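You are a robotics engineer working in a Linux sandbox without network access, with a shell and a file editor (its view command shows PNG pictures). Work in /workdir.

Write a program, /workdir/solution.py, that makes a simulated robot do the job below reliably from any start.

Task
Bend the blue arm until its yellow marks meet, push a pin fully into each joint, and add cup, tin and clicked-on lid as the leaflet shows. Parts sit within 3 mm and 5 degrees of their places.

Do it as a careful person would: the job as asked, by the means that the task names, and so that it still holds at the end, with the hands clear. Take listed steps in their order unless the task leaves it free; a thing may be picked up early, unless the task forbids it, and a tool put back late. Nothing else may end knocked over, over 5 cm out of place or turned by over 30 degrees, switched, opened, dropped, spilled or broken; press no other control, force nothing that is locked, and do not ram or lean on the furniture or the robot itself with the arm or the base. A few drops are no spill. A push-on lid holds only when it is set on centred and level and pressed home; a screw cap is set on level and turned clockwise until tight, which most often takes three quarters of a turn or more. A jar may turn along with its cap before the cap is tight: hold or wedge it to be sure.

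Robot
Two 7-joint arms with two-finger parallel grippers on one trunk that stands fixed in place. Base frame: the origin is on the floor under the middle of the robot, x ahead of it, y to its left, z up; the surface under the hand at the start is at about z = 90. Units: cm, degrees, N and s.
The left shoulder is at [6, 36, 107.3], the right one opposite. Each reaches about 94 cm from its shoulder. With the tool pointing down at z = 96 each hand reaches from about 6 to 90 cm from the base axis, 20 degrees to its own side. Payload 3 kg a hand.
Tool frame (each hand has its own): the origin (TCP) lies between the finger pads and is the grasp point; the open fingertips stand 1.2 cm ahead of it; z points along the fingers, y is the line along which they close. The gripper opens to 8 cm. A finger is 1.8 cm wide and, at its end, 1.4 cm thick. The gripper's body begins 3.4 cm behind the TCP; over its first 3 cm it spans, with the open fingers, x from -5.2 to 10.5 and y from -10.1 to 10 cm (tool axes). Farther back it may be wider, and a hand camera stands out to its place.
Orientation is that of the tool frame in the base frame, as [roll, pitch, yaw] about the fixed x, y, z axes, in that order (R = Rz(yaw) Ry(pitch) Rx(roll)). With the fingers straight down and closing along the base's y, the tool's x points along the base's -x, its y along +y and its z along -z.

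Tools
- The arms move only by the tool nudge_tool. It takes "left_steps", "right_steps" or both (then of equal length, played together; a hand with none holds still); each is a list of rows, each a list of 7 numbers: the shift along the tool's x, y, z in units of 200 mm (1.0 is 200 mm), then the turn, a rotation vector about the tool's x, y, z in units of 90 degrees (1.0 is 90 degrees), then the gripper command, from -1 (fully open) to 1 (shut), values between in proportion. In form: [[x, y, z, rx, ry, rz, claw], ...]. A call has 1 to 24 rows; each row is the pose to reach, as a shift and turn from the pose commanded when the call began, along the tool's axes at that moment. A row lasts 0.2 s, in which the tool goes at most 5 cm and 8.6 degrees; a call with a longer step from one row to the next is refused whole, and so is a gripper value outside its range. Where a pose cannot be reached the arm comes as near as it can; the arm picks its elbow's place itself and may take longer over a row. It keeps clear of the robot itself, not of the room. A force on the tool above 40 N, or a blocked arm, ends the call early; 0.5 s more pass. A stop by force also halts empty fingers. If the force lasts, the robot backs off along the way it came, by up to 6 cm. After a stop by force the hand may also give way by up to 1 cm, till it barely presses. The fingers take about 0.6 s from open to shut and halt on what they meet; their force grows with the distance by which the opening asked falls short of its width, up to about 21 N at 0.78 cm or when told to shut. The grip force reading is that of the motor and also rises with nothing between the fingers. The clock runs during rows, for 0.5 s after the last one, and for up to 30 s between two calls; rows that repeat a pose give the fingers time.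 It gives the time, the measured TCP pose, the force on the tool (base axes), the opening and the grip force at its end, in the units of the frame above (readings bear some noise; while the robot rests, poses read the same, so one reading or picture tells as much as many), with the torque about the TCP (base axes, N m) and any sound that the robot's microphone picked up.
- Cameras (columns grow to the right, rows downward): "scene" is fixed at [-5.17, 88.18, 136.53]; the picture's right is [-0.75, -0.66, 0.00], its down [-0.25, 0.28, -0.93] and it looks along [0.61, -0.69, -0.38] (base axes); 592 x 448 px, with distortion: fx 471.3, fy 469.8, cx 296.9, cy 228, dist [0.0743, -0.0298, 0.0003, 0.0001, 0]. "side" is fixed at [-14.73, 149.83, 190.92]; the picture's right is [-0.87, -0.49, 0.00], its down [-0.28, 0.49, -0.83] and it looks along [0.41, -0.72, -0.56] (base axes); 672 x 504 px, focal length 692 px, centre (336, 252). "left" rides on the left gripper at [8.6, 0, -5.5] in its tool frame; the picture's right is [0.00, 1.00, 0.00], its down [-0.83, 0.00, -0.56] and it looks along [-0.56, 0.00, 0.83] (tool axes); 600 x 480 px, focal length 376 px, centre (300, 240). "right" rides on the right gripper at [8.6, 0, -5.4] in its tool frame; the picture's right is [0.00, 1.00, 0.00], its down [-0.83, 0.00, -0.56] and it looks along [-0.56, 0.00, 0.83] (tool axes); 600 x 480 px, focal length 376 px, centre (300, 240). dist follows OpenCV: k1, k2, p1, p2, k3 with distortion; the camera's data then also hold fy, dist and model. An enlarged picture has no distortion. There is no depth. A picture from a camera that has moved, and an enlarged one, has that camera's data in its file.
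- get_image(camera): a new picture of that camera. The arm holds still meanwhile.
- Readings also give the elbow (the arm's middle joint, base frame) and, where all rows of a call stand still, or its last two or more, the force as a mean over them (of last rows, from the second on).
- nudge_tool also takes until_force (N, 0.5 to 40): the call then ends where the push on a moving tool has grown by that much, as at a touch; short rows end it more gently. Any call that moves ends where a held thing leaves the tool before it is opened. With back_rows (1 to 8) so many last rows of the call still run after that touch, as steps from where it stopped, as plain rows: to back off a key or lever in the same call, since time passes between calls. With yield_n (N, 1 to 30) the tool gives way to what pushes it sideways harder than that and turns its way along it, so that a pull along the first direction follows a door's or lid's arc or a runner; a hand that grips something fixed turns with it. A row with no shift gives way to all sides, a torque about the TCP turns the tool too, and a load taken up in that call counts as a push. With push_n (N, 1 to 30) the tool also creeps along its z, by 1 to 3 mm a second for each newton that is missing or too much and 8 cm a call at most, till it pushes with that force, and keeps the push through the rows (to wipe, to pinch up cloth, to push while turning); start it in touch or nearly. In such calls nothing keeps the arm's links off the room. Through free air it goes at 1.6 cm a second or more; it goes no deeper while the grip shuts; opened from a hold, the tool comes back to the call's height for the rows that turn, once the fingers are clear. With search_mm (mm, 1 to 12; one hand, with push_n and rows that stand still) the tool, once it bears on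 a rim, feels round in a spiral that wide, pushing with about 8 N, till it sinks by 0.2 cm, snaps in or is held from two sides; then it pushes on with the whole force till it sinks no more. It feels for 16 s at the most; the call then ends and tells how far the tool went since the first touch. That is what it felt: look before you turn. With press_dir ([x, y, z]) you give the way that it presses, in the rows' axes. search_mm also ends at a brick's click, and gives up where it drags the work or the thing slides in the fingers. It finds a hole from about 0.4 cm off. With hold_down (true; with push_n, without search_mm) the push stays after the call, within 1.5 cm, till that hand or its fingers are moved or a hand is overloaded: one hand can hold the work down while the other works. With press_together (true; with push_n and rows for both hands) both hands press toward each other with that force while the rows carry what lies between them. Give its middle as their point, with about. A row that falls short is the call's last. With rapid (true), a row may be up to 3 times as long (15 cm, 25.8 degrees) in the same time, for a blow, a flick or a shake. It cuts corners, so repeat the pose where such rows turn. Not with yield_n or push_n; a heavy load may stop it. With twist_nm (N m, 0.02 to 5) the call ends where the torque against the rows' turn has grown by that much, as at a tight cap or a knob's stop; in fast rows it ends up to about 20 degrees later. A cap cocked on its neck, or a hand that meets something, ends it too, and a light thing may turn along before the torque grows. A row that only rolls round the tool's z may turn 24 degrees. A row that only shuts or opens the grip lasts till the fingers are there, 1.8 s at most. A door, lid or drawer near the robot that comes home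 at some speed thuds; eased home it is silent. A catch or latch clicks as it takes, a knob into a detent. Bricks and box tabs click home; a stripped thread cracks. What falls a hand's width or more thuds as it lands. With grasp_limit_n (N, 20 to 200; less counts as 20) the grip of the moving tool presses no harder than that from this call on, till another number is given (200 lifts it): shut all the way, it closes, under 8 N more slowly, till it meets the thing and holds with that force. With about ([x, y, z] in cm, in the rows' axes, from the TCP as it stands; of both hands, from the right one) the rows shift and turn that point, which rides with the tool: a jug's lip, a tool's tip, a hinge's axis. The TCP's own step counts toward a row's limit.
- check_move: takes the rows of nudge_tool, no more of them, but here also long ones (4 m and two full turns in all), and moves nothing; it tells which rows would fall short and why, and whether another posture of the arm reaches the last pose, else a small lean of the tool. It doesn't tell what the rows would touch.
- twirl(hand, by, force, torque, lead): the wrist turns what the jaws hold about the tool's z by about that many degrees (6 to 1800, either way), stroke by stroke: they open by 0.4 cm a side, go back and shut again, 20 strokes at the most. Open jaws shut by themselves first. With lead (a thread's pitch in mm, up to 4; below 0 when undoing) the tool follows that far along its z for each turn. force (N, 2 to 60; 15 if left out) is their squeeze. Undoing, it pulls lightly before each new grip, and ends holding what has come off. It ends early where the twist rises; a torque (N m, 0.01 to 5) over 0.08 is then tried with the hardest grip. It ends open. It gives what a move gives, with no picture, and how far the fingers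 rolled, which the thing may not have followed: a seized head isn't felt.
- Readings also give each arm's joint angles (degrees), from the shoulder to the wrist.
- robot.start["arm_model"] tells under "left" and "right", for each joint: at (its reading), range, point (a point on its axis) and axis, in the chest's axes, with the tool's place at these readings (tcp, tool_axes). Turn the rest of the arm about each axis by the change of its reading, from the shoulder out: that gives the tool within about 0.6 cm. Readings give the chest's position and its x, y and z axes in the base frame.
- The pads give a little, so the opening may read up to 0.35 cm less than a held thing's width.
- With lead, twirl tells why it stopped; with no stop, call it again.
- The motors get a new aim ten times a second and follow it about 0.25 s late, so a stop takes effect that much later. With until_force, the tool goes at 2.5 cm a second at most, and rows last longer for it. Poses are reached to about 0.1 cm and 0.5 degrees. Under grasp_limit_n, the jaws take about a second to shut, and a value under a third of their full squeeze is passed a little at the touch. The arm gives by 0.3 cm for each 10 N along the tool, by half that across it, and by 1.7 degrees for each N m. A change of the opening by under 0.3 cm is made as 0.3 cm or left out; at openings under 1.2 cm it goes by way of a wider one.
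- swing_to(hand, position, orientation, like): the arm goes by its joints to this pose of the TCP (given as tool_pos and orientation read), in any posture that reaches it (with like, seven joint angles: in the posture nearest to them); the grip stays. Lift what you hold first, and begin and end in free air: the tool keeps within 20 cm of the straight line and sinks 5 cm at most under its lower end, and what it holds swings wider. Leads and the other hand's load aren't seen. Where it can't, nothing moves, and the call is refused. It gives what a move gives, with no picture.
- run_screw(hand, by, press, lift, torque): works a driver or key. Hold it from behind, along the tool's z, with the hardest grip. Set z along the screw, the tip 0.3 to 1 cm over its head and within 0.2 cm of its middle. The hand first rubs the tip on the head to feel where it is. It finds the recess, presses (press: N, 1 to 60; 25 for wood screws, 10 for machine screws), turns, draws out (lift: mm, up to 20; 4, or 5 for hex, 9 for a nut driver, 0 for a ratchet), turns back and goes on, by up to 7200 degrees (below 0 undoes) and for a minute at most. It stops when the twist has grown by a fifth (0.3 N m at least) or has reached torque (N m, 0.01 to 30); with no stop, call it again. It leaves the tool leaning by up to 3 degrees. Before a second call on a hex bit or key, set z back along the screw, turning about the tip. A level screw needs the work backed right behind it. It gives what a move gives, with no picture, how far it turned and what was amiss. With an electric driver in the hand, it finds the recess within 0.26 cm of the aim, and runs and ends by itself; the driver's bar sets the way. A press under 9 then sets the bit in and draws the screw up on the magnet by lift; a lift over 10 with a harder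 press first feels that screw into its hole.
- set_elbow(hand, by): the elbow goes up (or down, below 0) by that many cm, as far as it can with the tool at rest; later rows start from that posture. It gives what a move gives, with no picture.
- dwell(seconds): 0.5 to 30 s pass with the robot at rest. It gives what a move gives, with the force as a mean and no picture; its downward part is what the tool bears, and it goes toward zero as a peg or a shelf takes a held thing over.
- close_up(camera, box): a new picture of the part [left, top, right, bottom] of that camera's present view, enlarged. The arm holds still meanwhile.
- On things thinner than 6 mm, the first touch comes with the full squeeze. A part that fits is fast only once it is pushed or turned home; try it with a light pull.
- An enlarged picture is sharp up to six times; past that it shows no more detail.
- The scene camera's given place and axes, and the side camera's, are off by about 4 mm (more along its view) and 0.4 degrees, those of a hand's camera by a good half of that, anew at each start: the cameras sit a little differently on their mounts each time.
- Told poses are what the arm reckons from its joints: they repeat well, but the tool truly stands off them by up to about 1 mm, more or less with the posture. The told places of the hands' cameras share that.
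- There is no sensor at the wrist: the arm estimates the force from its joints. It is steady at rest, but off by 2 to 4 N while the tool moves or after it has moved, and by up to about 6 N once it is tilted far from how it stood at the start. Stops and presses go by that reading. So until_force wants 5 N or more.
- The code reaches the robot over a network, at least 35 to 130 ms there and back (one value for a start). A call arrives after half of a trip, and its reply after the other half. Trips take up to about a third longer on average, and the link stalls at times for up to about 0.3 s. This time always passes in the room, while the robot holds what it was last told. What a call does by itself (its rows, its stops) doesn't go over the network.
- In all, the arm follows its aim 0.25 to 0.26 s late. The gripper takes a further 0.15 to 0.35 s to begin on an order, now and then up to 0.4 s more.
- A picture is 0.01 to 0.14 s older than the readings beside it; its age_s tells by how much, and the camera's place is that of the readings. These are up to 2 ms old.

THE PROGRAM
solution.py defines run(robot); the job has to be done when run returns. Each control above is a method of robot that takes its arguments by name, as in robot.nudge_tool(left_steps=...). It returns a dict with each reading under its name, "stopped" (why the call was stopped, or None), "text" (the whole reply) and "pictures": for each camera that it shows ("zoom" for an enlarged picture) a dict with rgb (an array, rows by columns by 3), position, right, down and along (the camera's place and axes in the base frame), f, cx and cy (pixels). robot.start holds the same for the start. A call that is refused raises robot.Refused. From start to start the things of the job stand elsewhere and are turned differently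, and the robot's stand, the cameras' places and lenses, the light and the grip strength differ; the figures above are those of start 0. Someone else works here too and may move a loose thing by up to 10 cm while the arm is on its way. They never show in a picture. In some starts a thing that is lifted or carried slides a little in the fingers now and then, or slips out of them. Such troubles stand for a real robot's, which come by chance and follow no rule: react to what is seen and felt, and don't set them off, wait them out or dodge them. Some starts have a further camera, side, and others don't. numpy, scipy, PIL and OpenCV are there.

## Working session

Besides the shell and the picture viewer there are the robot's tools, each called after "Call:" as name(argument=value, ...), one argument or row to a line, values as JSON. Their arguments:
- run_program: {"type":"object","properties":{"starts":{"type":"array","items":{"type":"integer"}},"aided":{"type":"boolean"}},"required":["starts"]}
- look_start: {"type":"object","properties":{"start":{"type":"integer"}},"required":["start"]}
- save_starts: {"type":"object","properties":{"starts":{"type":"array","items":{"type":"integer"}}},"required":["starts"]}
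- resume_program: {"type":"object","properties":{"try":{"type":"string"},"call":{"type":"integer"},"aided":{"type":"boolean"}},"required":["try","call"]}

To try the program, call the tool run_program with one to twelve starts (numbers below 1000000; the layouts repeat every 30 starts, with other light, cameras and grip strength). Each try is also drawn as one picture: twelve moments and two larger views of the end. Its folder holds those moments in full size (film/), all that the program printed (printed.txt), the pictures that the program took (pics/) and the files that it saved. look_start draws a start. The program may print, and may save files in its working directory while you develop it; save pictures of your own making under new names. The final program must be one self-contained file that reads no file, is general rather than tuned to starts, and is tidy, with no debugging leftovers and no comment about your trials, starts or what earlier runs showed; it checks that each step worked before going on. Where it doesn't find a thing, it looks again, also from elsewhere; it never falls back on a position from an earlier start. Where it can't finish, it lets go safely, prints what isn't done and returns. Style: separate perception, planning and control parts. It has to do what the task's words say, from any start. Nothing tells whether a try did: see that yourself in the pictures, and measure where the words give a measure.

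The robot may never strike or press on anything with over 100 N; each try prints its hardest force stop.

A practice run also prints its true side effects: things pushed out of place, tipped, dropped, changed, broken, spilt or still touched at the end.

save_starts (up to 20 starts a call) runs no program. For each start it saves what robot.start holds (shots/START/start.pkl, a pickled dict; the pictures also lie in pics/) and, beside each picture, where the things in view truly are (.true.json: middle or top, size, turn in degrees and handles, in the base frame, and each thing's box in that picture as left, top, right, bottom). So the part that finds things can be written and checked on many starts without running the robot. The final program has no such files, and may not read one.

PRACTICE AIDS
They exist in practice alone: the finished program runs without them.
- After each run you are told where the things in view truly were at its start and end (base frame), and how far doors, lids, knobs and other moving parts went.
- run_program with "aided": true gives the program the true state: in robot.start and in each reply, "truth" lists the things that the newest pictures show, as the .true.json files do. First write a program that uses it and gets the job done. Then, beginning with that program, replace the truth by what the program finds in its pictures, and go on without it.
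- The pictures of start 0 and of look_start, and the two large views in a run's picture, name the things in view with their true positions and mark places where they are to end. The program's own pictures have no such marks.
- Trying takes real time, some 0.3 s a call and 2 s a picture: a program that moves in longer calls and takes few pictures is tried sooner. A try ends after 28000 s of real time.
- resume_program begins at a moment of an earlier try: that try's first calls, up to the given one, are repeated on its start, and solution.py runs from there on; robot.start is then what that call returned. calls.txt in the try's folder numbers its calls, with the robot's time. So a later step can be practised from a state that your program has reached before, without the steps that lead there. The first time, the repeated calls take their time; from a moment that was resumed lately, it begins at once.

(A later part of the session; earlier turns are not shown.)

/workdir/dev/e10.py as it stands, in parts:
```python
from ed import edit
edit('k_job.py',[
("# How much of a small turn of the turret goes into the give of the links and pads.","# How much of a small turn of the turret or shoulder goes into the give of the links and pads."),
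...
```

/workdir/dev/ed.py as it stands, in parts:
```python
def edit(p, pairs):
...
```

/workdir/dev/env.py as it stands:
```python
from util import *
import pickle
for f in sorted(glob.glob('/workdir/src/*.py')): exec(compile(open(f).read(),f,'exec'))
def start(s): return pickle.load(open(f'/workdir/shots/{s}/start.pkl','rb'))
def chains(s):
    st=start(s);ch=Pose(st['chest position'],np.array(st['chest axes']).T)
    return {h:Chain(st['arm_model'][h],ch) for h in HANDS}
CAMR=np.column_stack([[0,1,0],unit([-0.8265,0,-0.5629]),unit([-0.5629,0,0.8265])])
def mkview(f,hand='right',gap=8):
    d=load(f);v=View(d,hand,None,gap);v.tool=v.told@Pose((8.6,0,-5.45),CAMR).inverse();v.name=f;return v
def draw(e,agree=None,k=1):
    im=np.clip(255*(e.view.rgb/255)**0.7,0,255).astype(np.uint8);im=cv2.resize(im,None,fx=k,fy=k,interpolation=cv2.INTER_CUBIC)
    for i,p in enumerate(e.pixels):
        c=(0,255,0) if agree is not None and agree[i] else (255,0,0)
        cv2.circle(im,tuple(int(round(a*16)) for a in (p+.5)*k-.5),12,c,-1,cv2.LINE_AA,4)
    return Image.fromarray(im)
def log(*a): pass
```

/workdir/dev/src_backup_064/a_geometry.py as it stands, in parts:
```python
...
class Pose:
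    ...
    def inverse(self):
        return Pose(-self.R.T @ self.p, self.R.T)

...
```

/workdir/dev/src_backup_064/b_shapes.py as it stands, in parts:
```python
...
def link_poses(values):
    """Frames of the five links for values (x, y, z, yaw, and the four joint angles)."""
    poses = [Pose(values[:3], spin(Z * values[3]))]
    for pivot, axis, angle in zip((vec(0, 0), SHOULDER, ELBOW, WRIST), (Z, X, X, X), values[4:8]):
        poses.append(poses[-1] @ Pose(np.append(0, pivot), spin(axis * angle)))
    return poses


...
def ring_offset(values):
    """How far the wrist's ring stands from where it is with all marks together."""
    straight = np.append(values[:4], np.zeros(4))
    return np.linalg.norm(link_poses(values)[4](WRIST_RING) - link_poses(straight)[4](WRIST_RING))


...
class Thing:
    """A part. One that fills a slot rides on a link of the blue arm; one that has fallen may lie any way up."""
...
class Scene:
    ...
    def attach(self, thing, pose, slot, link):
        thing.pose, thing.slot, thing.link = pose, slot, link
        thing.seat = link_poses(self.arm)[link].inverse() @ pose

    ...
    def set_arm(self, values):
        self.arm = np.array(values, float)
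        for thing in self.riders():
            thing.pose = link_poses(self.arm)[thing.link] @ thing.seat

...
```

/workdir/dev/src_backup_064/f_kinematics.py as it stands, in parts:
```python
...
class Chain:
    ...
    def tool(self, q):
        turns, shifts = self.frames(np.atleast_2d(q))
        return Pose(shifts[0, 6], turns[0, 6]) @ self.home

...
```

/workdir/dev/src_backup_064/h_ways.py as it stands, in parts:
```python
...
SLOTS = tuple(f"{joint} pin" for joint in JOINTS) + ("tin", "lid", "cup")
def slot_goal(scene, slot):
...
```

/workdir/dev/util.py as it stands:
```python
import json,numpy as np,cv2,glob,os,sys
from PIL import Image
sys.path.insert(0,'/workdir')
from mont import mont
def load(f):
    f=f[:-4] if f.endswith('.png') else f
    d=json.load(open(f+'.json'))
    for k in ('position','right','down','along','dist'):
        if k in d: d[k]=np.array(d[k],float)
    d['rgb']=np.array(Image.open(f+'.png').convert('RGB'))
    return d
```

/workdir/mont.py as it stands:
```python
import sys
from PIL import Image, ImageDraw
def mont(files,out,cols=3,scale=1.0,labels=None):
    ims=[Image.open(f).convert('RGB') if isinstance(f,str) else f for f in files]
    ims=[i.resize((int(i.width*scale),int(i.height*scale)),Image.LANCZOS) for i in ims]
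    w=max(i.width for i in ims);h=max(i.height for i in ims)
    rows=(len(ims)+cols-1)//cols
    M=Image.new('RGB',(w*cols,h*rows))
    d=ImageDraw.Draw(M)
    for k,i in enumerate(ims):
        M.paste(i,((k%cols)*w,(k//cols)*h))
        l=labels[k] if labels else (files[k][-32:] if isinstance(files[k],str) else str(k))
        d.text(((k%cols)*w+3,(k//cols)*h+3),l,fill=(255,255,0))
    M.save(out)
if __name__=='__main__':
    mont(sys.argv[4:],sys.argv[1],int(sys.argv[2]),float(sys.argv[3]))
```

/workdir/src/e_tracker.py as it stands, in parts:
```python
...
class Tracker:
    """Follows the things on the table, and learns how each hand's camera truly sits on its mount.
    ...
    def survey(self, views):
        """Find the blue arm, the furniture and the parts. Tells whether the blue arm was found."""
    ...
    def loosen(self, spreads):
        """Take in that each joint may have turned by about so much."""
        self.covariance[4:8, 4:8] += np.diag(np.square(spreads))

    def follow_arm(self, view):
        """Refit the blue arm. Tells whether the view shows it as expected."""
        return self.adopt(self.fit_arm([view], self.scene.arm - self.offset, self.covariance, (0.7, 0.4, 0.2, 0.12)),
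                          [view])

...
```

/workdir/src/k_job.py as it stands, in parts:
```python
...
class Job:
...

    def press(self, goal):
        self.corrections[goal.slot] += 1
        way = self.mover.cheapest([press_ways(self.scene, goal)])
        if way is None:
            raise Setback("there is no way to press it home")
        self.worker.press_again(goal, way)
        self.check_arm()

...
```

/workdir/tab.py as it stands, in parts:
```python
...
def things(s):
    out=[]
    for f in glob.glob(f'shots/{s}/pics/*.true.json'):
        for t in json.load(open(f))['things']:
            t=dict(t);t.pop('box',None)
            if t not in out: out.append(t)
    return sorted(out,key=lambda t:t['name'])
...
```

Call:
run_program(
  starts=[516,517,518,519,526],
)

```text
start 516: the program ran to its end; ended at 955 s after 439 calls; force stops 0; side effects: none; picture: runs/066_start516/film.png
truly, at the start (base frame, cm): red locking pin middle [44.0, 1.0, 90.8], turned -57.0 degrees; red locking pin middle [37.7, 16.7, 90.8], turned 137.0 degrees; red locking pin middle [73.6, -0.4, 90.8], turned 167.0 degrees; red locking pin middle [46.2, -10.3, 90.8], turned 42.0 degrees; small shaker tin middle [67.6, -49.1, 93.5], turned 66.0 degrees; small orange cup middle [50.4, -33.0, 92.6], turned -144.0 degrees; small shaker lid middle [71.6, -36.9, 91.7], turned -157.0 degrees; blue upper arm middle [65.6, -7.6, 105.8], turned to 30.0 degrees (shut -30.0, open 45.0); blue turret middle [64.0, -1.2, 96.9], turned to 30.0 degrees (shut -45.0, open 60.0); blue forearm middle [74.1, -17.6, 108.7], turned to -60.0 degrees (shut -90.0, open 15.0); pin holder middle [60.0, 21.0, 92.0], turned -90.0 degrees; blue wrist middle [75.9, -25.6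, 105.1], turned to 45.0 degrees (shut -45.0, open 75.0)
truly, at the end (base frame, cm): red locking pin middle [60.6, 3.2, 94.1], turned 56.0 degrees; red locking pin middle [62.1, -1.2, 102.3], turned -90.0 degrees; red locking pin middle [62.3, -15.4, 106.9], turned -90.0 degrees; red locking pin middle [62.2, -6.7, 118.2], turned -89.0 degrees; small shaker tin middle [62.6, -22.1, 105.0], turned 96.0 degrees; small orange cup middle [57.8, -15.0, 93.4], turned 141.0 degrees; small shaker lid middle [62.6, -22.1, 109.4], turned -160.0 degrees
truly, parts that move: blue upper arm turns from -30 (shut) to 45 (open) degrees: 30 at the start, -0.1 to 30.2 on the way, -0.1 at the end; blue turret turns from -45 (shut) to 60 (open) degrees: 30 at the start, 0 to 30.2 on the way, 0.5 at the end; blue forearm turns from -90 (shut) to 15 (open) degrees: -60 at the start, -60 to 4.5 on the way, 0 at the end; blue wrist turns from -45 (shut) to 75 (open) degrees: 45 at the start, -0.6 to 45 on the way, -0.1 at the end
Done.

start 517: the program ran to its end; ended at 1077 s after 567 calls; force stops 0; side effects: none; picture: runs/066_start517/film.png
truly, at the start (base frame, cm): red locking pin middle [46.7, 6.1, 90.8], turned -21.0 degrees; red locking pin middle [61.9, 16.4, 90.8], turned 80.0 degrees; red locking pin middle [60.4, 40.9, 90.8], turned 69.0 degrees; red locking pin middle [41.7, 31.5, 90.8], turned -53.0 degrees; small shaker tin middle [60.2, -25.8, 93.5], turned -130.0 degrees; small orange cup middle [66.8, -41.0, 92.6], turned -48.0 degrees; small shaker lid middle [70.8, -31.9, 91.7], turned -55.0 degrees; blue forearm middle [74.1, -12.6, 108.7], turned to -60.0 degrees (shut -90.0, open 15.0); blue upper arm middle [65.6, -2.6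, 105.8], turned to 30.0 degrees (shut -30.0, open 45.0); blue wrist middle [75.9, -20.6, 105.1], turned to 45.0 degrees (shut -45.0, open 75.0); pin holder middle [62.0, 26.0, 92.0], turned -81.0 degrees; blue turret middle [64.0, 3.8, 96.9], turned to 30.0 degrees (shut -45.0, open 60.0); leaflet middle [83.1, 28.0, 103.3], turned -81.0 degrees
truly, at the end (base frame, cm): red locking pin middle [62.1, 3.8, 102.4], turned -90.0 degrees; red locking pin middle [62.4, -10.4, 106.8], turned -87.0 degrees; red locking pin middle [62.0, -1.8, 118.2], turned -89.0 degrees; red locking pin middle [60.5, 8.2, 94.1], turned 57.0 degrees; small shaker tin middle [62.8, -17.0, 104.8], turned -128.0 degrees; small orange cup middle [57.7, -9.9, 93.4], turned -78.0 degrees; small shaker lid middle [62.8, -17.1, 109.2], turned -54.0 degrees
truly, parts that move: blue forearm turns from -90 (shut) to 15 (open) degrees: -60 at the start, -60 to 4.4 on the way, 0.2 at the end; blue upper arm turns from -30 (shut) to 45 (open) degrees: 30 at the start, -0.3 to 30.3 on the way, 0.3 at the end; blue wrist turns from -45 (shut) to 75 (open) degrees: 45 at the start, -1.5 to 45.1 on the way, 0.6 at the end; blue turret turns from -45 (shut) to 60 (open) degrees: 30 at the start, -0.9 to 30.3 on the way, 1.1 at the end
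Done.

start 518: the program ran to its end; ended at 897 s after 445 calls; force stops 0; side effects: none; picture: runs/066_start518/film.png
truly, at the start (base frame, cm): red locking pin middle [57.4, 56.0, 90.8], turned 39.0 degrees; red locking pin middle [65.0, 35.5, 90.8], turned 18.0 degrees; red locking pin middle [37.1, 18.2, 90.8], turned 9.0 degrees; red locking pin middle [41.6, 8.1, 90.8], turned 134.0 degrees; small shaker tin middle [67.7, -25.5, 93.5], turned -3.0 degrees; small orange cup middle [59.5, -19.4, 92.6], turned 24.0 degrees; small shaker lid middle [51.4, -27.7, 91.7], turned 131.0 degrees; blue wrist middle [70.9, -10.6, 105.1], turned to 45.0 degrees (shut -45.0, open 75.0); blue forearm middle [69.1, -2.6, 108.7], turned to -60.0 degrees (shut -90.0, open 15.0); blue upper arm middle [60.6, 7.4, 105.8], turned to 30.0 degrees (shut -30.0, open 45.0); blue turret middle [59.0, 13.8, 96.9], turned to 30.0 degrees (shut -45.0, open 60.0); pin holder middle [55.0, 36.0, 92.0], turned -90.0 degrees; leaflet middle [80.6, 42.7, 103.3], turned -90.0 degrees
truly, at the end (base frame, cm): red locking pin middle [57.1, 13.8, 102.3], turned -91.0 degrees; red locking pin middle [57.1, -0.3, 106.9], turned -89.0 degrees; red locking pin middle [55.6, 18.2, 94.1], turned 168.0 degrees; red locking pin middle [57.1, 8.3, 118.2], turned -90.0 degrees; small shaker tin middle [57.2, -7.1, 105.0], turned 27.0 degrees; small orange cup middle [52.8, 0.1, 93.4], turned -37.0 degrees; small shaker lid middle [57.2, -7.1, 109.4], turned 163.0 degrees
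truly, parts that move: blue wrist turns from -45 (shut) to 75 (open) degrees: 45 at the start, -0.2 to 45 on the way, 0 at the end; blue forearm turns from -90 (shut) to 15 (open) degrees: -60 at the start, -60 to 4.6 on the way, 0.1 at the end; blue upper arm turns from -30 (shut) to 45 (open) degrees: 30 at the start, -0.1 to 30.1 on the way, -0 at the end; blue turret turns from -45 (shut) to 60 (open) degrees: 30 at the start, -0.1 to 30 on the way, -0.1 at the end
Turret pin: the pin is not where it was.
Cup: the swings were refused.
Done.

start 519: the program ran to its end; ended at 839 s after 418 calls; force stops 1, the hardest at 40 N; side effects: none; picture: runs/066_start519/film.png
truly, at the start (base frame, cm): red locking pin middle [61.9, 36.4, 90.8], turned 135.0 degrees; red locking pin middle [44.7, 48.5, 90.8], turned -35.0 degrees; red locking pin middle [39.0, 18.8, 90.8], turned -130.0 degrees; red locking pin middle [44.3, 39.4, 90.8], turned -139.0 degrees; small shaker tin middle [66.3, -14.1, 93.5], turned -150.0 degrees; small orange cup middle [47.0, -9.0, 92.6], turned -42.0 degrees; small shaker lid middle [46.2, -24.3, 91.7], turned -90.0 degrees; blue wrist middle [70.9, -5.6, 105.1], turned to 45.0 degrees (shut -45.0, open 75.0); blue upper arm middle [60.6, 12.4, 105.8], turned to 30.0 degrees (shut -30.0, open 45.0); blue forearm middle [69.1, 2.4, 108.7], turned to -60.0 degrees (shut -90.0, open 15.0); blue turret middle [59.0, 18.8, 96.9], turned to 30.0 degrees (shut -45.0, open 60.0); pin holder middle [55.0, 41.0, 92.0], turned -90.0 degrees; leaflet middle [79.4, 45.4, 103.3], turned -89.0 degrees
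truly, at the end (base frame, cm): red locking pin middle [57.2, 4.5, 106.8], turned -88.0 degrees; red locking pin middle [57.1, 18.8, 102.4], turned -90.0 degrees; red locking pin middle [55.6, 23.2, 94.1], turned 57.0 degrees; red locking pin middle [57.2, 13.2, 118.2], turned -90.0 degrees; small shaker tin middle [57.4, -2.1, 104.9], turned -110.0 degrees; small orange cup middle [52.7, 5.0, 93.4], turned -27.0 degrees; small shaker lid middle [57.4, -2.1, 109.3], turned -109.0 degrees; pin holder middle [55.0, 41.0, 92.0], turned -90.0 degrees
truly, parts that move: blue wrist turns from -45 (shut) to 75 (open) degrees: 45 at the start, -0.6 to 45.1 on the way, 0.4 at the end; blue upper arm turns from -30 (shut) to 45 (open) degrees: 30 at the start, -0.2 to 30.2 on the way, 0.4 at the end; blue forearm turns from -90 (shut) to 15 (open) degrees: -60 at the start, -60 to 4.9 on the way, -0.2 at the end; blue turret turns from -45 (shut) to 60 (open) degrees: 30 at the start, -1 to 30.4 on the way, 0.4 at the end
Lid: the lid is not where it was.
Done.

start 526: the program ran to its end; ended at 756 s after 373 calls; force stops 0; side effects: none; picture: runs/066_start526/film.png
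truly, at the start (base frame, cm): red locking pin middle [46.8, 24.7, 90.8], turned 7.0 degrees; red locking pin middle [57.3, 51.9, 90.8], turned -90.0 degrees; red locking pin middle [68.1, 28.9, 90.8], turned 17.0 degrees; red locking pin middle [46.5, 32.6, 90.8], turned 108.0 degrees; small shaker tin middle [50.7, -29.7, 93.5], turned -134.0 degrees; small orange cup middle [66.3, -20.5, 92.6], turned 86.0 degrees; small shaker lid middle [61.6, -29.9, 91.7], turned -11.0 degrees; blue upper arm middle [65.6, 7.4, 105.8], turned to 30.0 degrees (shut -30.0, open 45.0); blue turret middle [64.0, 13.8, 96.9], turned to 30.0 degrees (shut -45.0, open 60.0); blue wrist middle [75.9, -10.6, 105.1], turned to 45.0 degrees (shut -45.0, open 75.0); blue forearm middle [74.1, -2.6, 108.7], turned to -60.0 degrees (shut -90.0, open 15.0); pin holder middle [60.0, 36.0, 92.0], turned -90.0 degrees
truly, at the end (base frame, cm): red locking pin middle [60.6, 18.2, 94.1], turned 57.0 degrees; red locking pin middle [62.1, 13.8, 102.4], turned -90.0 degrees; red locking pin middle [62.3, -0.3, 106.8], turned -90.0 degrees; red locking pin middle [62.2, 8.3, 118.2], turned -92.0 degrees; small shaker tin middle [62.4, -7.1, 105.0], turned -88.0 degrees; small orange cup middle [57.8, 0.0, 93.4], turned 26.0 degrees; small shaker lid middle [62.4, -7.0, 109.4], turned 23.0 degrees
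truly, parts that move: blue upper arm turns from -30 (shut) to 45 (open) degrees: 30 at the start, -0.1 to 30.1 on the way, 0.1 at the end; blue turret turns from -45 (shut) to 60 (open) degrees: 30 at the start, 0 to 30.6 on the way, 0.6 at the end; blue wrist turns from -45 (shut) to 75 (open) degrees: 45 at the start, -1.1 to 45 on the way, -0.8 at the end; blue forearm turns from -90 (shut) to 15 (open) degrees: -60 at the start, -60 to 4.5 on the way, 0.1 at the end
Done.
```

```bash
cd /workdir/dev; cat > fin2.py <<'EOF'
from env import *
import os
np.set_printoptions(linewidth=200,suppress=True,precision=2)
for s in sys.argv[1:]:
    d=f'/workdir/runs/{s}/pics/'
    al=[f for f in sorted(os.listdir(d)) if f.endswith('.png') and not f.startswith('000')]
    fs=[f for f in al if not f.endswith('zoom.png')]
    views=[mkview(d+f,f[4:-4]) for f in fs[:6]]
    tr=Tracker();tr.survey(views);sc=tr.scene;sc.things=[]
    sc.set_arm(np.append(sc.arm[:4],np.zeros(4)))
    for slot in SLOTS[:6]:
        g=slot_goal(sc,slot);t=Thing(slot.split()[-1],g.pose);sc.things.append(t);sc.attach(t,g.pose,slot,g.link)
    z=[int(f[:3]) for f in al if f.endswith('zoom.png')]
    print(s,sc.arm[:4],'zooms',z[-6:])
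    for f in fs:
        if int(f[:3])>z[-3]:
            v=mkview(d+f,f[4:-4]);tr.loosen((1,2,2,2));ok=tr.follow_arm(v)
            L=link_poses(sc.arm)[1].inverse()
            print(f,ok,sc.arm[4:],'ring %.2f'%ring_offset(sc.arm),'tool',L(v.tool.p).round(0),v.tool.z.round(1),flush=True)
EOF
export OMP_NUM_THREADS=1 OPENBLAS_NUM_THREADS=1; (timeout 150 python3 fin2.py 066_start517 > /tmp/p0.txt 2>&1 & timeout 150 python3 fin2.py 066_start516 > /tmp/p1.txt 2>&1; wait); cat /tmp/p0.txt /tmp/p1.txt; grep -A8 "^bend 0" ../runs/065_start421/log.txt | grep "bend\|turned\|look" | cut -c1-100
```

```text
066_start517 [63.58  3.38 89.93 -0.06] zooms [307, 311, 336, 340, 601, 607]
342_right.png True [ 1.    0.42  0.84 -0.28] ring 0.50 tool [ -1. -21.  24.] [ 0.3  0.2 -0.9]
357_right.png False [ 1.    0.42  0.84 -0.28] ring 0.50 tool [-16. -15.  29.] [ 0.2  0.4 -0.9]
362_left.png True [0.76 2.89 4.37 0.14] ring 2.23 tool [-1.  5. 23.] [ 0.  -0.9 -0.4]
378_right.png False [0.76 2.89 4.37 0.14] ring 2.23 tool [-16. -15.  29.] [ 0.3  0.3 -0.9]
381_right.png False [0.76 2.89 4.37 0.14] ring 2.23 tool [  1. -19.  27.] [-0.   0.9 -0.5]
394_right.png False [0.76 2.89 4.37 0.14] ring 2.23 tool [-16. -15.  29.] [ 0.3  0.3 -0.9]
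397_right.png False [0.76 2.89 4.37 0.14] ring 2.23 tool [ -5. -29.  14.] [0.4 0.9 0.1]
411_right.png False [0.76 2.89 4.37 0.14] ring 2.23 tool [-16. -15.  29.] [ 0.3  0.3 -0.9]
417_left.png True [ 0.72 -0.53  1.21  1.44] ring 0.46 tool [-1.  6. 23.] [ 0.  -0.9 -0.3]
429_right.png True [ 0.74 -0.27  0.86  2.89] ring 0.55 tool [-16. -15.  29.] [ 0.3  0.3 -0.9]
432_right.png False [ 0.74 -0.27  0.86  2.89] ring 0.55 tool [  1. -19.  28.] [-0.   0.8 -0.6]
445_right.png True [ 0.67 -0.4   0.21  2.8 ] ring 0.34 tool [-16. -15.  29.] [ 0.3  0.3 -0.9]
449_right.png False [ 0.67 -0.4   0.21  2.8 ] ring 0.34 tool [ -5. -29.  14.] [0.4 0.9 0. ]
461_right.png True [ 0.56 -0.33  0.29 -0.12] ring 0.22 tool [-16. -15.  29.] [ 0.3  0.3 -0.9]
467_right.png True [ 0.39 -0.28  0.34 -0.61] ring 0.19 tool [  1. -18.  29.] [-0.   0.6 -0.8]
478_right.png True [-0.6  -0.24  0.42 -0.22] ring 0.24 tool [-16. -15.  29.] [ 0.3  0.3 -0.9]
481_right.png True [-0.7  -0.04  0.4   0.25] ring 0.29 tool [  1. -18.  29.] [ 0.   0.6 -0.8]
496_right.png True [-0.12 -0.17  0.5  -0.1 ] ring 0.14 tool [-16. -15.  29.] [ 0.3  0.3 -0.9]
505_left.png True [ 0.16  0.17  0.41 -0.27] ring 0.16 tool [-12. -14.  17.] [ 1.  0. -0.]
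520_right.png True [ 0.99 -0.01  0.55 -0.06] ring 0.39 tool [-16. -15.  29.] [ 0.3  0.3 -0.9]
525_right.png True [0.98 0.11 0.63 1.09] ring 0.49 tool [  1. -18.  29.] [-0.   0.6 -0.8]
539_right.png True [-0.42  0.02  0.72  0.13] ring 0.29 tool [-16. -15.  29.] [ 0.3  0.3 -0.9]
544_right.png True [-0.56  0.02  0.83  1.62] ring 0.48 tool [  1. -18.  29.] [ 0.   0.6 -0.8]
557_right.png True [-0.64 -0.05  0.25  0.21] ring 0.25 tool [-16. -15.  29.] [ 0.3  0.3 -0.9]
560_right.png True [-0.66  0.04  0.35  1.76] ring 0.40 tool [  1. -18.  29.] [ 0.   0.6 -0.8]
571_right.png True [-0.03  0.01  0.27  0.21] ring 0.11 tool [-16. -15.  29.] [ 0.3  0.3 -0.9]
577_left.png True [ 0.22  0.36  0.15 -0.26] ring 0.16 tool [-12. -14.  17.] [1. 0. 0.]
590_right.png True [0.99 0.09 0.41 0.13] ring 0.39 tool [-16. -15.  29.] [ 0.3  0.3 -0.9]
593_right.png False [0.99 0.09 0.41 0.13] ring 0.39 tool [ -0. -46.  14.] [ 0.6  0.3 -0.8]
596_right.png False [0.99 0.09 0.41 0.13] ring 0.39 tool [  3. -45.   7.] [ 0.6  0.3 -0.8]
600_right.png False [0.99 0.09 0.41 0.13] ring 0.39 tool [ -0. -46.  14.] [ 0.6  0.3 -0.8]
606_right.png False [0.99 0.09 0.41 0.13] ring 0.39 tool [ -8. -13.  12.] [ 0.7 -0.  -0.8]
609_right.png True [1.16 0.11 0.4  0.14] ring 0.44 tool [ -6. -13.   7.] [ 0.7 -0.  -0.8]
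618_right.png True [1.01 0.13 0.38 0.18] ring 0.40 tool [-16. -15.  29.] [ 0.2  0.4 -0.9]
066_start516 [63.63 -1.66 90.01 -0.09] zooms [348, 351, 375, 379, 467, 474]
381_right.png True [ 0.7   0.32  0.44 -0.42] ring 0.31 tool [ -1. -21.  24.] [ 0.3  0.1 -0.9]
397_right.png False [ 0.7   0.32  0.44 -0.42] ring 0.31 tool [-16. -15.  29.] [ 0.2  0.3 -0.9]
403_left.png True [ 0.47  3.27  3.57 -1.26] ring 1.96 tool [-1.  6. 23.] [ 0.  -0.9 -0.4]
419_right.png False [ 0.47  3.27  3.57 -1.26] ring 1.96 tool [-16. -15.  29.] [ 0.2  0.3 -0.9]
423_right.png True [ 0.51 -0.1   3.92  4.96] ring 1.73 tool [  1. -19.  27.] [-0.   0.9 -0.5]
435_right.png False [ 0.51 -0.1   3.92  4.96] ring 1.73 tool [-16. -15.  29.] [ 0.3  0.3 -0.9]
439_right.png False [ 0.51 -0.1   3.92  4.96] ring 1.73 tool [ -1. -30.  14.] [-0.   1.   0.1]
454_right.png False [ 0.51 -0.1   3.92  4.96] ring 1.73 tool [-16. -15.  29.] [ 0.3  0.3 -0.9]
459_right.png False [ 0.51 -0.1   3.92  4.96] ring 1.73 tool [-14. -34.  14.] [ 0.2  0.6 -0.8]
462_right.png False [ 0.51 -0.1   3.92  4.96] ring 1.73 tool [-13. -31.   7.] [ 0.2  0.6 -0.8]
466_right.png False [ 0.51 -0.1   3.92  4.96] ring 1.73 tool [-14. -34.  14.] [ 0.2  0.6 -0.8]
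473_right.png False [ 0.51 -0.1   3.92  4.96] ring 1.73 tool [ -8. -13.  12.] [ 0.7 -0.  -0.7]
476_right.png True [1.25 0.94 4.47 0.93] ring 1.80 tool [ -6. -13.   7.] [ 0.7 -0.  -0.8]
486_right.png False [1.25 0.94 4.47 0.93] ring 1.80 tool [-16. -15.  29.] [ 0.3  0.4 -0.9]
```

```bash
cd /workdir/dev; python3 - <<'EOF'
from ed import edit
edit('k_job.py',[
("""    def press(self, goal):
        self.corrections[goal.slot] += 1
""","""    def press(self, goal):
        \"\"\"Press a pin home once more. That turns the turret by its play, so it may be set straight again.\"\"\"
        self.corrections[goal.slot] += 1
        self.corrections[0, True] = min(1, self.corrections[0, True])
"""),
])
EOF
cd ..; sh final.sh; awk 'length>120' solution.py; python3 -c "import solution"; diff dev/solution_066.py solution.py; cp solution.py dev/solution_067.py
```

```text
2660a2661
>         """Press a pin home once more. That turns the turret by its play, so it may be set straight again."""
2661a2663
>         self.corrections[0, True] = min(1, self.corrections[0, True])
```

Call:
run_program(
  starts=[527,528,529,530,531],
)

```text
start 527: the program ran to its end; ended at 857 s after 425 calls; force stops 0; side effects: none; picture: runs/067_start527/film.png
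truly, at the start (base frame, cm): red locking pin middle [42.3, 7.1, 90.8], turned -140.0 degrees; red locking pin middle [66.3, 12.4, 90.8], turned 5.0 degrees; red locking pin middle [65.2, 18.9, 90.8], turned -80.0 degrees; red locking pin middle [43.4, -2.4, 90.8], turned -159.0 degrees; small shaker tin middle [64.1, -50.8, 93.5], turned 128.0 degrees; small orange cup middle [57.9, -32.9, 92.6], turned -5.0 degrees; small shaker lid middle [38.5, -32.7, 91.7], turned -55.0 degrees; blue upper arm middle [60.6, -7.6, 105.8], turned to 30.0 degrees (shut -30.0, open 45.0); blue turret middle [59.0, -1.2, 96.9], turned to 30.0 degrees (shut -45.0, open 60.0); pin holder middle [55.0, 21.0, 92.0], turned -90.0 degrees; blue forearm middle [69.1, -17.6, 108.7], turned to -60.0 degrees (shut -90.0, open 15.0); leaflet middle [83.3, 26.9, 103.3], turned -92.0 degrees; blue wrist middle [70.9, -25.6, 105.1], turned to 45.0 degrees (shut -45.0, open 75.0)
truly, at the end (base frame, cm): red locking pin middle [55.6, 3.2, 94.1], turned 57.0 degrees; red locking pin middle [57.1, -15.4, 107.0], turned -89.0 degrees; red locking pin middle [57.1, -6.6, 118.3], turned -90.0 degrees; red locking pin middle [57.1, -1.2, 102.3], turned -91.0 degrees; small shaker tin middle [57.4, -22.1, 105.1], turned -169.0 degrees; small orange cup middle [52.8, -15.0, 93.4], turned -51.0 degrees; small shaker lid middle [57.4, -22.1, 109.5], turned -98.0 degrees
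truly, parts that move: blue upper arm turns from -30 (shut) to 45 (open) degrees: 30 at the start, -0.2 to 30.2 on the way, -0.1 at the end; blue turret turns from -45 (shut) to 60 (open) degrees: 30 at the start, -1 to 30 on the way, 0 at the end; blue forearm turns from -90 (shut) to 15 (open) degrees: -60 at the start, -60 to 4.7 on the way, -0.3 at the end; blue wrist turns from -45 (shut) to 75 (open) degrees: 45 at the start, -0.2 to 45.1 on the way, 0.2 at the end
Done.

start 528: the program ran to its end; ended at 836 s after 446 calls; force stops 0; side effects: none; picture: runs/067_start528/film.png
truly, at the start (base frame, cm): red locking pin middle [49.8, 9.0, 90.8], turned 107.0 degrees; red locking pin middle [63.9, 12.8, 90.8], turned 93.0 degrees; red locking pin middle [64.8, 36.5, 90.8], turned -43.0 degrees; red locking pin middle [43.2, 20.8, 90.8], turned -93.0 degrees; small shaker tin middle [40.8, -34.8, 93.5], turned 178.0 degrees; small orange cup middle [66.0, -39.4, 92.6], turned -163.0 degrees; small shaker lid middle [53.2, -36.3, 91.7], turned -161.0 degrees; blue forearm middle [69.1, -17.6, 108.7], turned to -60.0 degrees (shut -90.0, open 15.0); blue wrist middle [70.9, -25.6, 105.1], turned to 45.0 degrees (shut -45.0, open 75.0); blue upper arm middle [60.6, -7.6, 105.8], turned to 30.0 degrees (shut -30.0, open 45.0); blue turret middle [59.0, -1.2, 96.9], turned to 30.0 degrees (shut -45.0, open 60.0); pin holder middle [55.0, 21.0, 92.0], turned -90.0 degrees; leaflet middle [84.4, 14.0, 103.3], turned -80.0 degrees
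truly, at the end (base frame, cm): red locking pin middle [57.2, -15.3, 106.9], turned -90.0 degrees; red locking pin middle [57.1, -1.2, 102.3], turned -90.0 degrees; red locking pin middle [57.2, -6.7, 118.2], turned -90.0 degrees; red locking pin middle [55.6, 3.2, 94.1], turned 56.0 degrees; small shaker tin middle [57.4, -22.0, 104.9], turned 104.0 degrees; small orange cup middle [52.8, -15.0, 93.4], turned 152.0 degrees; small shaker lid middle [57.4, -22.1, 109.3], turned -146.0 degrees
truly, parts that move: blue forearm turns from -90 (shut) to 15 (open) degrees: -60 at the start, -60 to 4.5 on the way, 0.3 at the end; blue wrist turns from -45 (shut) to 75 (open) degrees: 45 at the start, -0.3 to 45.1 on the way, 0.3 at the end; blue upper arm turns from -30 (shut) to 45 (open) degrees: 30 at the start, -0.3 to 30 on the way, -0.1 at the end; blue turret turns from -45 (shut) to 60 (open) degrees: 30 at the start, -0.8 to 30.1 on the way, 0.2 at the end
Cup: no free route.
Done.

start 529: the program ran to its end; ended at 872 s after 437 calls; force stops 0; side effects: none; picture: runs/067_start529/film.png
truly, at the start (base frame, cm): red locking pin middle [65.4, 28.9, 90.8], turned -118.0 degrees; red locking pin middle [43.6, 38.4, 90.8], turned 172.0 degrees; red locking pin middle [52.2, 38.5, 90.8], turned -180.0 degrees; red locking pin middle [49.5, 28.0, 90.8], turned 123.0 degrees; small shaker tin middle [63.0, -41.6, 93.5], turned -159.0 degrees; small orange cup middle [46.5, -19.5, 92.6], turned 61.0 degrees; small shaker lid middle [58.9, -21.9, 91.7], turned 33.0 degrees; blue upper arm middle [65.6, 7.4, 105.8], turned to 30.0 degrees (shut -30.0, open 45.0); blue turret middle [64.0, 13.8, 96.9], turned to 30.0 degrees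 (shut -45.0, open 60.0); blue wrist middle [75.9, -10.6, 105.1], turned to 45.0 degrees (shut -45.0, open 75.0); blue forearm middle [74.1, -2.6, 108.7], turned to -60.0 degrees (shut -90.0, open 15.0); pin holder middle [60.0, 36.0, 92.0], turned -90.0 degrees; leaflet middle [89.3, 38.5, 103.3], turned -75.0 degrees
truly, at the end (base frame, cm): red locking pin middle [62.1, -0.4, 106.9], turned 90.0 degrees; red locking pin middle [60.6, 18.2, 94.1], turned 56.0 degrees; red locking pin middle [62.1, 8.4, 118.2], turned -92.0 degrees; red locking pin middle [62.1, 13.8, 102.3], turned 92.0 degrees; small shaker tin middle [62.3, -7.0, 105.1], turned -99.0 degrees; small orange cup middle [57.7, 0.1, 93.4], turned 120.0 degrees; small shaker lid middle [62.3, -7.0, 109.5], turned 47.0 degrees
truly, parts that move: blue upper arm turns from -30 (shut) to 45 (open) degrees: 30 at the start, -0.4 to 30.3 on the way, -0.1 at the end; blue turret turns from -45 (shut) to 60 (open) degrees: 30 at the start, -0.4 to 30.3 on the way, -0.3 at the end; blue wrist turns from -45 (shut) to 75 (open) degrees: 45 at the start, -0.4 to 45.1 on the way, -0.2 at the end; blue forearm turns from -90 (shut) to 15 (open) degrees: -60 at the start, -60 to 4.6 on the way, -0.1 at the end
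Shoulder pin: the pin is not where it was.
Done.

start 530: the program ran to its end; ended at 748 s after 394 calls; force stops 0; side effects: none; picture: runs/067_start530/film.png
truly, at the start (base frame, cm): red locking pin middle [62.9, 17.1, 90.8], turned 115.0 degrees; red locking pin middle [65.2, 29.6, 90.8], turned -41.0 degrees; red locking pin middle [43.4, 14.2, 90.8], turned -63.0 degrees; red locking pin middle [45.5, 20.3, 90.8], turned 83.0 degrees; small shaker tin middle [62.0, -38.7, 93.5], turned 95.0 degrees; small orange cup middle [42.1, -25.5, 92.6], turned 51.0 degrees; small shaker lid middle [54.4, -45.8, 91.7], turned 13.0 degrees; blue forearm middle [69.1, -12.6, 108.7], turned to -60.0 degrees (shut -90.0, open 15.0); blue wrist middle [70.9, -20.6, 105.1], turned to 45.0 degrees (shut -45.0, open 75.0); blue upper arm middle [60.6, -2.6, 105.8], turned to 30.0 degrees (shut -30.0, open 45.0); blue turret middle [59.0, 3.8, 96.9], turned to 30.0 degrees (shut -45.0, open 60.0); pin holder middle [55.0, 26.0, 92.0], turned -90.0 degrees
truly, at the end (base frame, cm): red locking pin middle [57.1, 3.8, 102.4], turned -90.0 degrees; red locking pin middle [57.2, -10.3, 106.8], turned -89.0 degrees; red locking pin middle [55.6, 8.2, 94.1], turned 57.0 degrees; red locking pin middle [57.2, -1.7, 118.2], turned -89.0 degrees; small shaker tin middle [57.5, -17.0, 104.9], turned 123.0 degrees; small orange cup middle [52.7, -9.9, 93.4], turned -85.0 degrees; small shaker lid middle [57.5, -17.0, 109.3], turned 58.0 degrees
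truly, parts that move: blue forearm turns from -90 (shut) to 15 (open) degrees: -60 at the start, -60 to 4.5 on the way, 0.2 at the end; blue wrist turns from -45 (shut) to 75 (open) degrees: 45 at the start, -0.7 to 45 on the way, -0.1 at the end; blue upper arm turns from -30 (shut) to 45 (open) degrees: 30 at the start, -0.1 to 30 on the way, 0.1 at the end; blue turret turns from -45 (shut) to 60 (open) degrees: 30 at the start, 0 to 30.2 on the way, 0.4 at the end
Done.

start 531: the program ran to its end; ended at 862 s after 441 calls; force stops 24, the hardest at 52 N; side effects: none; picture: runs/067_start531/film.png
truly, at the start (base frame, cm): red locking pin middle [39.5, 33.8, 90.8], turned 165.0 degrees; red locking pin middle [37.9, 9.7, 90.8], turned -179.0 degrees; red locking pin middle [31.9, 12.8, 90.8], turned -140.0 degrees; red locking pin middle [62.0, 33.8, 90.8], turned 142.0 degrees; small shaker tin middle [55.9, -20.4, 93.5], turned 68.0 degrees; small orange cup middle [65.9, -26.2, 92.6], turned 42.0 degrees; small shaker lid middle [41.4, -26.5, 91.7], turned -82.0 degrees; blue upper arm middle [60.6, 2.4, 105.8], turned to 30.0 degrees (shut -30.0, open 45.0); blue turret middle [59.0, 8.8, 96.9], turned to 30.0 degrees (shut -45.0, open 60.0); blue wrist middle [70.9, -15.6, 105.1], turned to 45.0 degrees (shut -45.0, open 75.0); leaflet middle [80.7, 29.0, 103.3], turned -94.0 degrees; pin holder middle [55.0, 31.0, 92.0], turned -90.0 degrees; blue forearm middle [69.1, -7.6, 108.7], turned to -60.0 degrees (shut -90.0, open 15.0)
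truly, at the end (base frame, cm): red locking pin middle [57.2, 2.1, 117.8], turned -94.0 degrees; red locking pin middle [57.1, 8.7, 102.4], turned -85.0 degrees; red locking pin middle [55.6, 13.2, 94.1], turned 57.0 degrees; red locking pin middle [57.3, -5.2, 105.4], turned -86.0 degrees; small shaker tin middle [45.3, -21.0, 93.5], turned 26.0 degrees; small orange cup middle [65.9, -26.2, 92.6], turned 42.0 degrees; small shaker lid middle [45.3, -21.0, 97.9], turned -99.0 degrees
truly, parts that move: blue upper arm turns from -30 (shut) to 45 (open) degrees: 30 at the start, 0.3 to 30.1 on the way, 4.1 at the end; blue turret turns from -45 (shut) to 60 (open) degrees: 30 at the start, -0.5 to 30.2 on the way, 0.8 at the end; blue wrist turns from -45 (shut) to 75 (open) degrees: 45 at the start, 0 to 45 on the way, 3.5 at the end; blue forearm turns from -90 (shut) to 15 (open) degrees: -60 at the start, -60 to 5 on the way, 3.9 at the end
Tin: the tin is not between the fingers.
Lid: the lid did not click.
Shoulder: the lid met something on its way.
Check: the lid met something on its way.
Check: the lid met something on its way.
Check: the lid met something on its way.
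Check: the lid met something on its way.
Check: the lid met something on its way.
Check: the lid met something on its way.
Check: the lid met something on its way.
Check: the lid met something on its way.
Check: the lid met something on its way.
Check: the lid met something on its way.
Check: the lid met something on its way.
Check: the lid met something on its way.
Check: the lid met something on its way.
Check: the lid met something on its way.
Check: the lid met something on its way.
Check: the lid met something on its way.
Check: the lid met something on its way.
Check: the lid met something on its way.
Check: the lid met something on its way.
Check: the lid met something on its way.
Not done: check, shoulder, elbow, wrist, lid, cup.
```

```bash
cd /workdir; D=runs/067_start531; ls $D/pics | grep png | tr '\n' ' '; echo; awk '$1>=255 && $1<=345' $D/calls.txt | cut -c1-60 | paste -sd';'; F=$(ls $D/pics/*.png | awk -F/ '{n=substr($NF,1,3)+0; if (n>=300) print}' | grep -v zoom | head -12); python3 mont.py /tmp/m1.png 4 0.6 $F; grep -h "  lid " runs/05*/log.txt runs/065*/log.txt | grep "snap\|click" | awk '{print $5,$6,$7,$8,$9,$10,$11,$12}' | paste -sd';'
```

```text
000_left.png 000_right.png 000_scene.png 000_side.png 007_right.png 009_right.png 012_right.png 017_left.png 020_left.png 024_left.png 029_right.png 044_right.png 050_left.png 070_right.png 074_right.png 092_right.png 096_right.png 110_right.png 114_right.png 117_right.png 122_right.png 123_zoom.png 129_right.png 130_zoom.png 132_right.png 154_left.png 168_right.png 171_right.png 176_right.png 177_zoom.png 184_right.png 185_zoom.png 188_right.png 206_left.png 212_left.png 215_left.png 220_left.png 221_zoom.png 224_left.png 225_zoom.png 227_left.png 243_right.png 251_left.png 255_left.png 259_left.png 260_zoom.png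 268_left.png 269_zoom.png 271_left.png 283_left.png 285_left.png 288_left.png 295_left.png 297_left.png 300_left.png 304_left.png 305_zoom.png 308_left.png 309_zoom.png 312_left.png 324_right.png 332_left.png 335_left.png 339_left.png 340_zoom.png 344_left.png 345_zoom.png 347_left.png 367_left.png 368_zoom.png 372_left.png 373_zoom.png 377_left.png 378_zoom.png 383_left.png 384_zoom.png 388_left.png 389_zoom.png 393_left.png 394_zoom.png 398_left.png 399_zoom.png 404_left.png 405_zoom.png 409_left.png 410_zoom.png 414_left.png 415_zoom.png 419_left.png 420_zoom.png 425_left.png 426_zoom.png 430_left.png 431_zoom.png 435_left.png 436_zoom.png 440_left.png 441_zoom.png 446_left.png 447_zoom.png 451_left.png 452_zoom.png 456_left.png 457_zoom.png 461_left.png 462_zoom.png 467_left.png 468_zoom.png 472_left.png 473_zoom.png 477_left.png 478_zoom.png 482_left.png 483_zoom.png 
255 502.9 s get_image;256 505.7 s swing_to;257 505.8 s get_image;258 507.9 s nudge_tool;259 511.9 s nudge_tool;260 512.0 s get_image;261 514.9 s nudge_tool;262 516.5 s nudge_tool;263 519.5 s nudge_tool;264 519.6 s get_image;265 520.1 s close_up;266 525.0 s swing_to;267 526.2 s swing_to;268 526.3 s get_image;269 526.8 s close_up;270 533.3 s nudge_tool;271 533.4 s get_image;272 534.9 s nudge_tool;273 540.3 s nudge_tool;274 541.7 s nudge_tool;275 543.5 s nudge_tool;276 546.7 s nudge_tool;277 548.9 s swing_to;278 550.6 s swing_to;279 552.3 s swing_to;280 553.9 s swing_to;281 555.4 s swing_to;282 556.8 s swing_to;283 556.9 s get_image;284 561.8 s swing_to;285 564.0 s swing_to;286 566.3 s swing_to;287 567.7 s swing_to;288 569.4 s swing_to;289 571.8 s nudge_tool;290 571.9 s get_image;291 575.1 s nudge_tool;292 579.3 s nudge_tool;293 579.4 s get_image;294 582.5 s nudge_tool;295 584.3 s nudge_tool;296 587.3 s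 nudge_tool;297 587.4 s get_image;298 588.0 s close_up;299 593.1 s swing_to;300 594.3 s swing_to;301 594.4 s get_image;302 595.1 s close_up;303 601.7 s nudge_tool;304 601.8 s get_image;305 603.5 s nudge_tool;306 606.7 s nudge_tool;307 610.7 s nudge_tool;308 611.9 s nudge_tool;309 613.1 s nudge_tool;310 614.3 s nudge_tool;311 615.5 s nudge_tool;312 616.7 s nudge_tool;313 617.9 s nudge_tool;314 619.1 s nudge_tool;315 620.3 s nudge_tool;316 621.5 s nudge_tool;317 622.7 s nudge_tool;318 623.9 s nudge_tool;319 625.0 s nudge_tool;320 628.9 s nudge_tool;321 632.3 s swing_to;322 633.8 s swing_to;323 633.9 s get_image;324 634.5 s close_up;325 639.2 s nudge_tool;326 640.7 s nudge_tool;327 643.2 s swing_to;328 643.3 s get_image;329 643.9 s close_up;330 649.4 s nudge_tool;331 650.9 s nudge_tool;332 653.3 s swing_to;333 653.4 s get_image;334 653.9 s close_up;335 659.0 s nudge_tool;336 660.5 s nudge_tool;337 663.0 s swing_to;338 663.1 s get_image;339 663.5 s close_up;340 668.6 s nudge_tool;341 670.1 s nudge_tool;342 672.4 s swing_to;343 672.5 s get_image;344 673.0 s close_up;345 677.5 s nudge_tool
[-2.70 -2.80 9.00] heard: snap   ;[-1.40 -9.20 20.30] heard: snap   ;[1.10 -4.70 12.30] heard: snap   ;[-6.20 -8.00 12.00] heard: snap   ;[-2.10 -3.90 7.50] heard: snap   ;[0.60 -3.50 8.80] heard: snap   ;[-2.30 -5.00 10.00] heard: snap   ;[-2.50 -5.80 10.60] heard: snap   ;[0.90 -2.00 7.50] heard: snap   ;[-0.80 -6.00 9.30] heard: snap   ;[-2.50 -7.10 12.60] heard: snap   ;[-2.50 -3.00 7.40] heard: snap   ;[-1.00 -3.60 9.20] heard: snap   ;[-5.40 -6.90 13.10] heard: snap   ;[-1.10 -4.30 11.40] heard: snap   ;[-2.00 -4.00 11.40] heard: snap   ;[-1.00 -4.80 9.80] heard: snap   ;[-1.40 -3.10 11.80] heard: snap   ;[-1.10 -4.40 9.70] heard: snap   
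```

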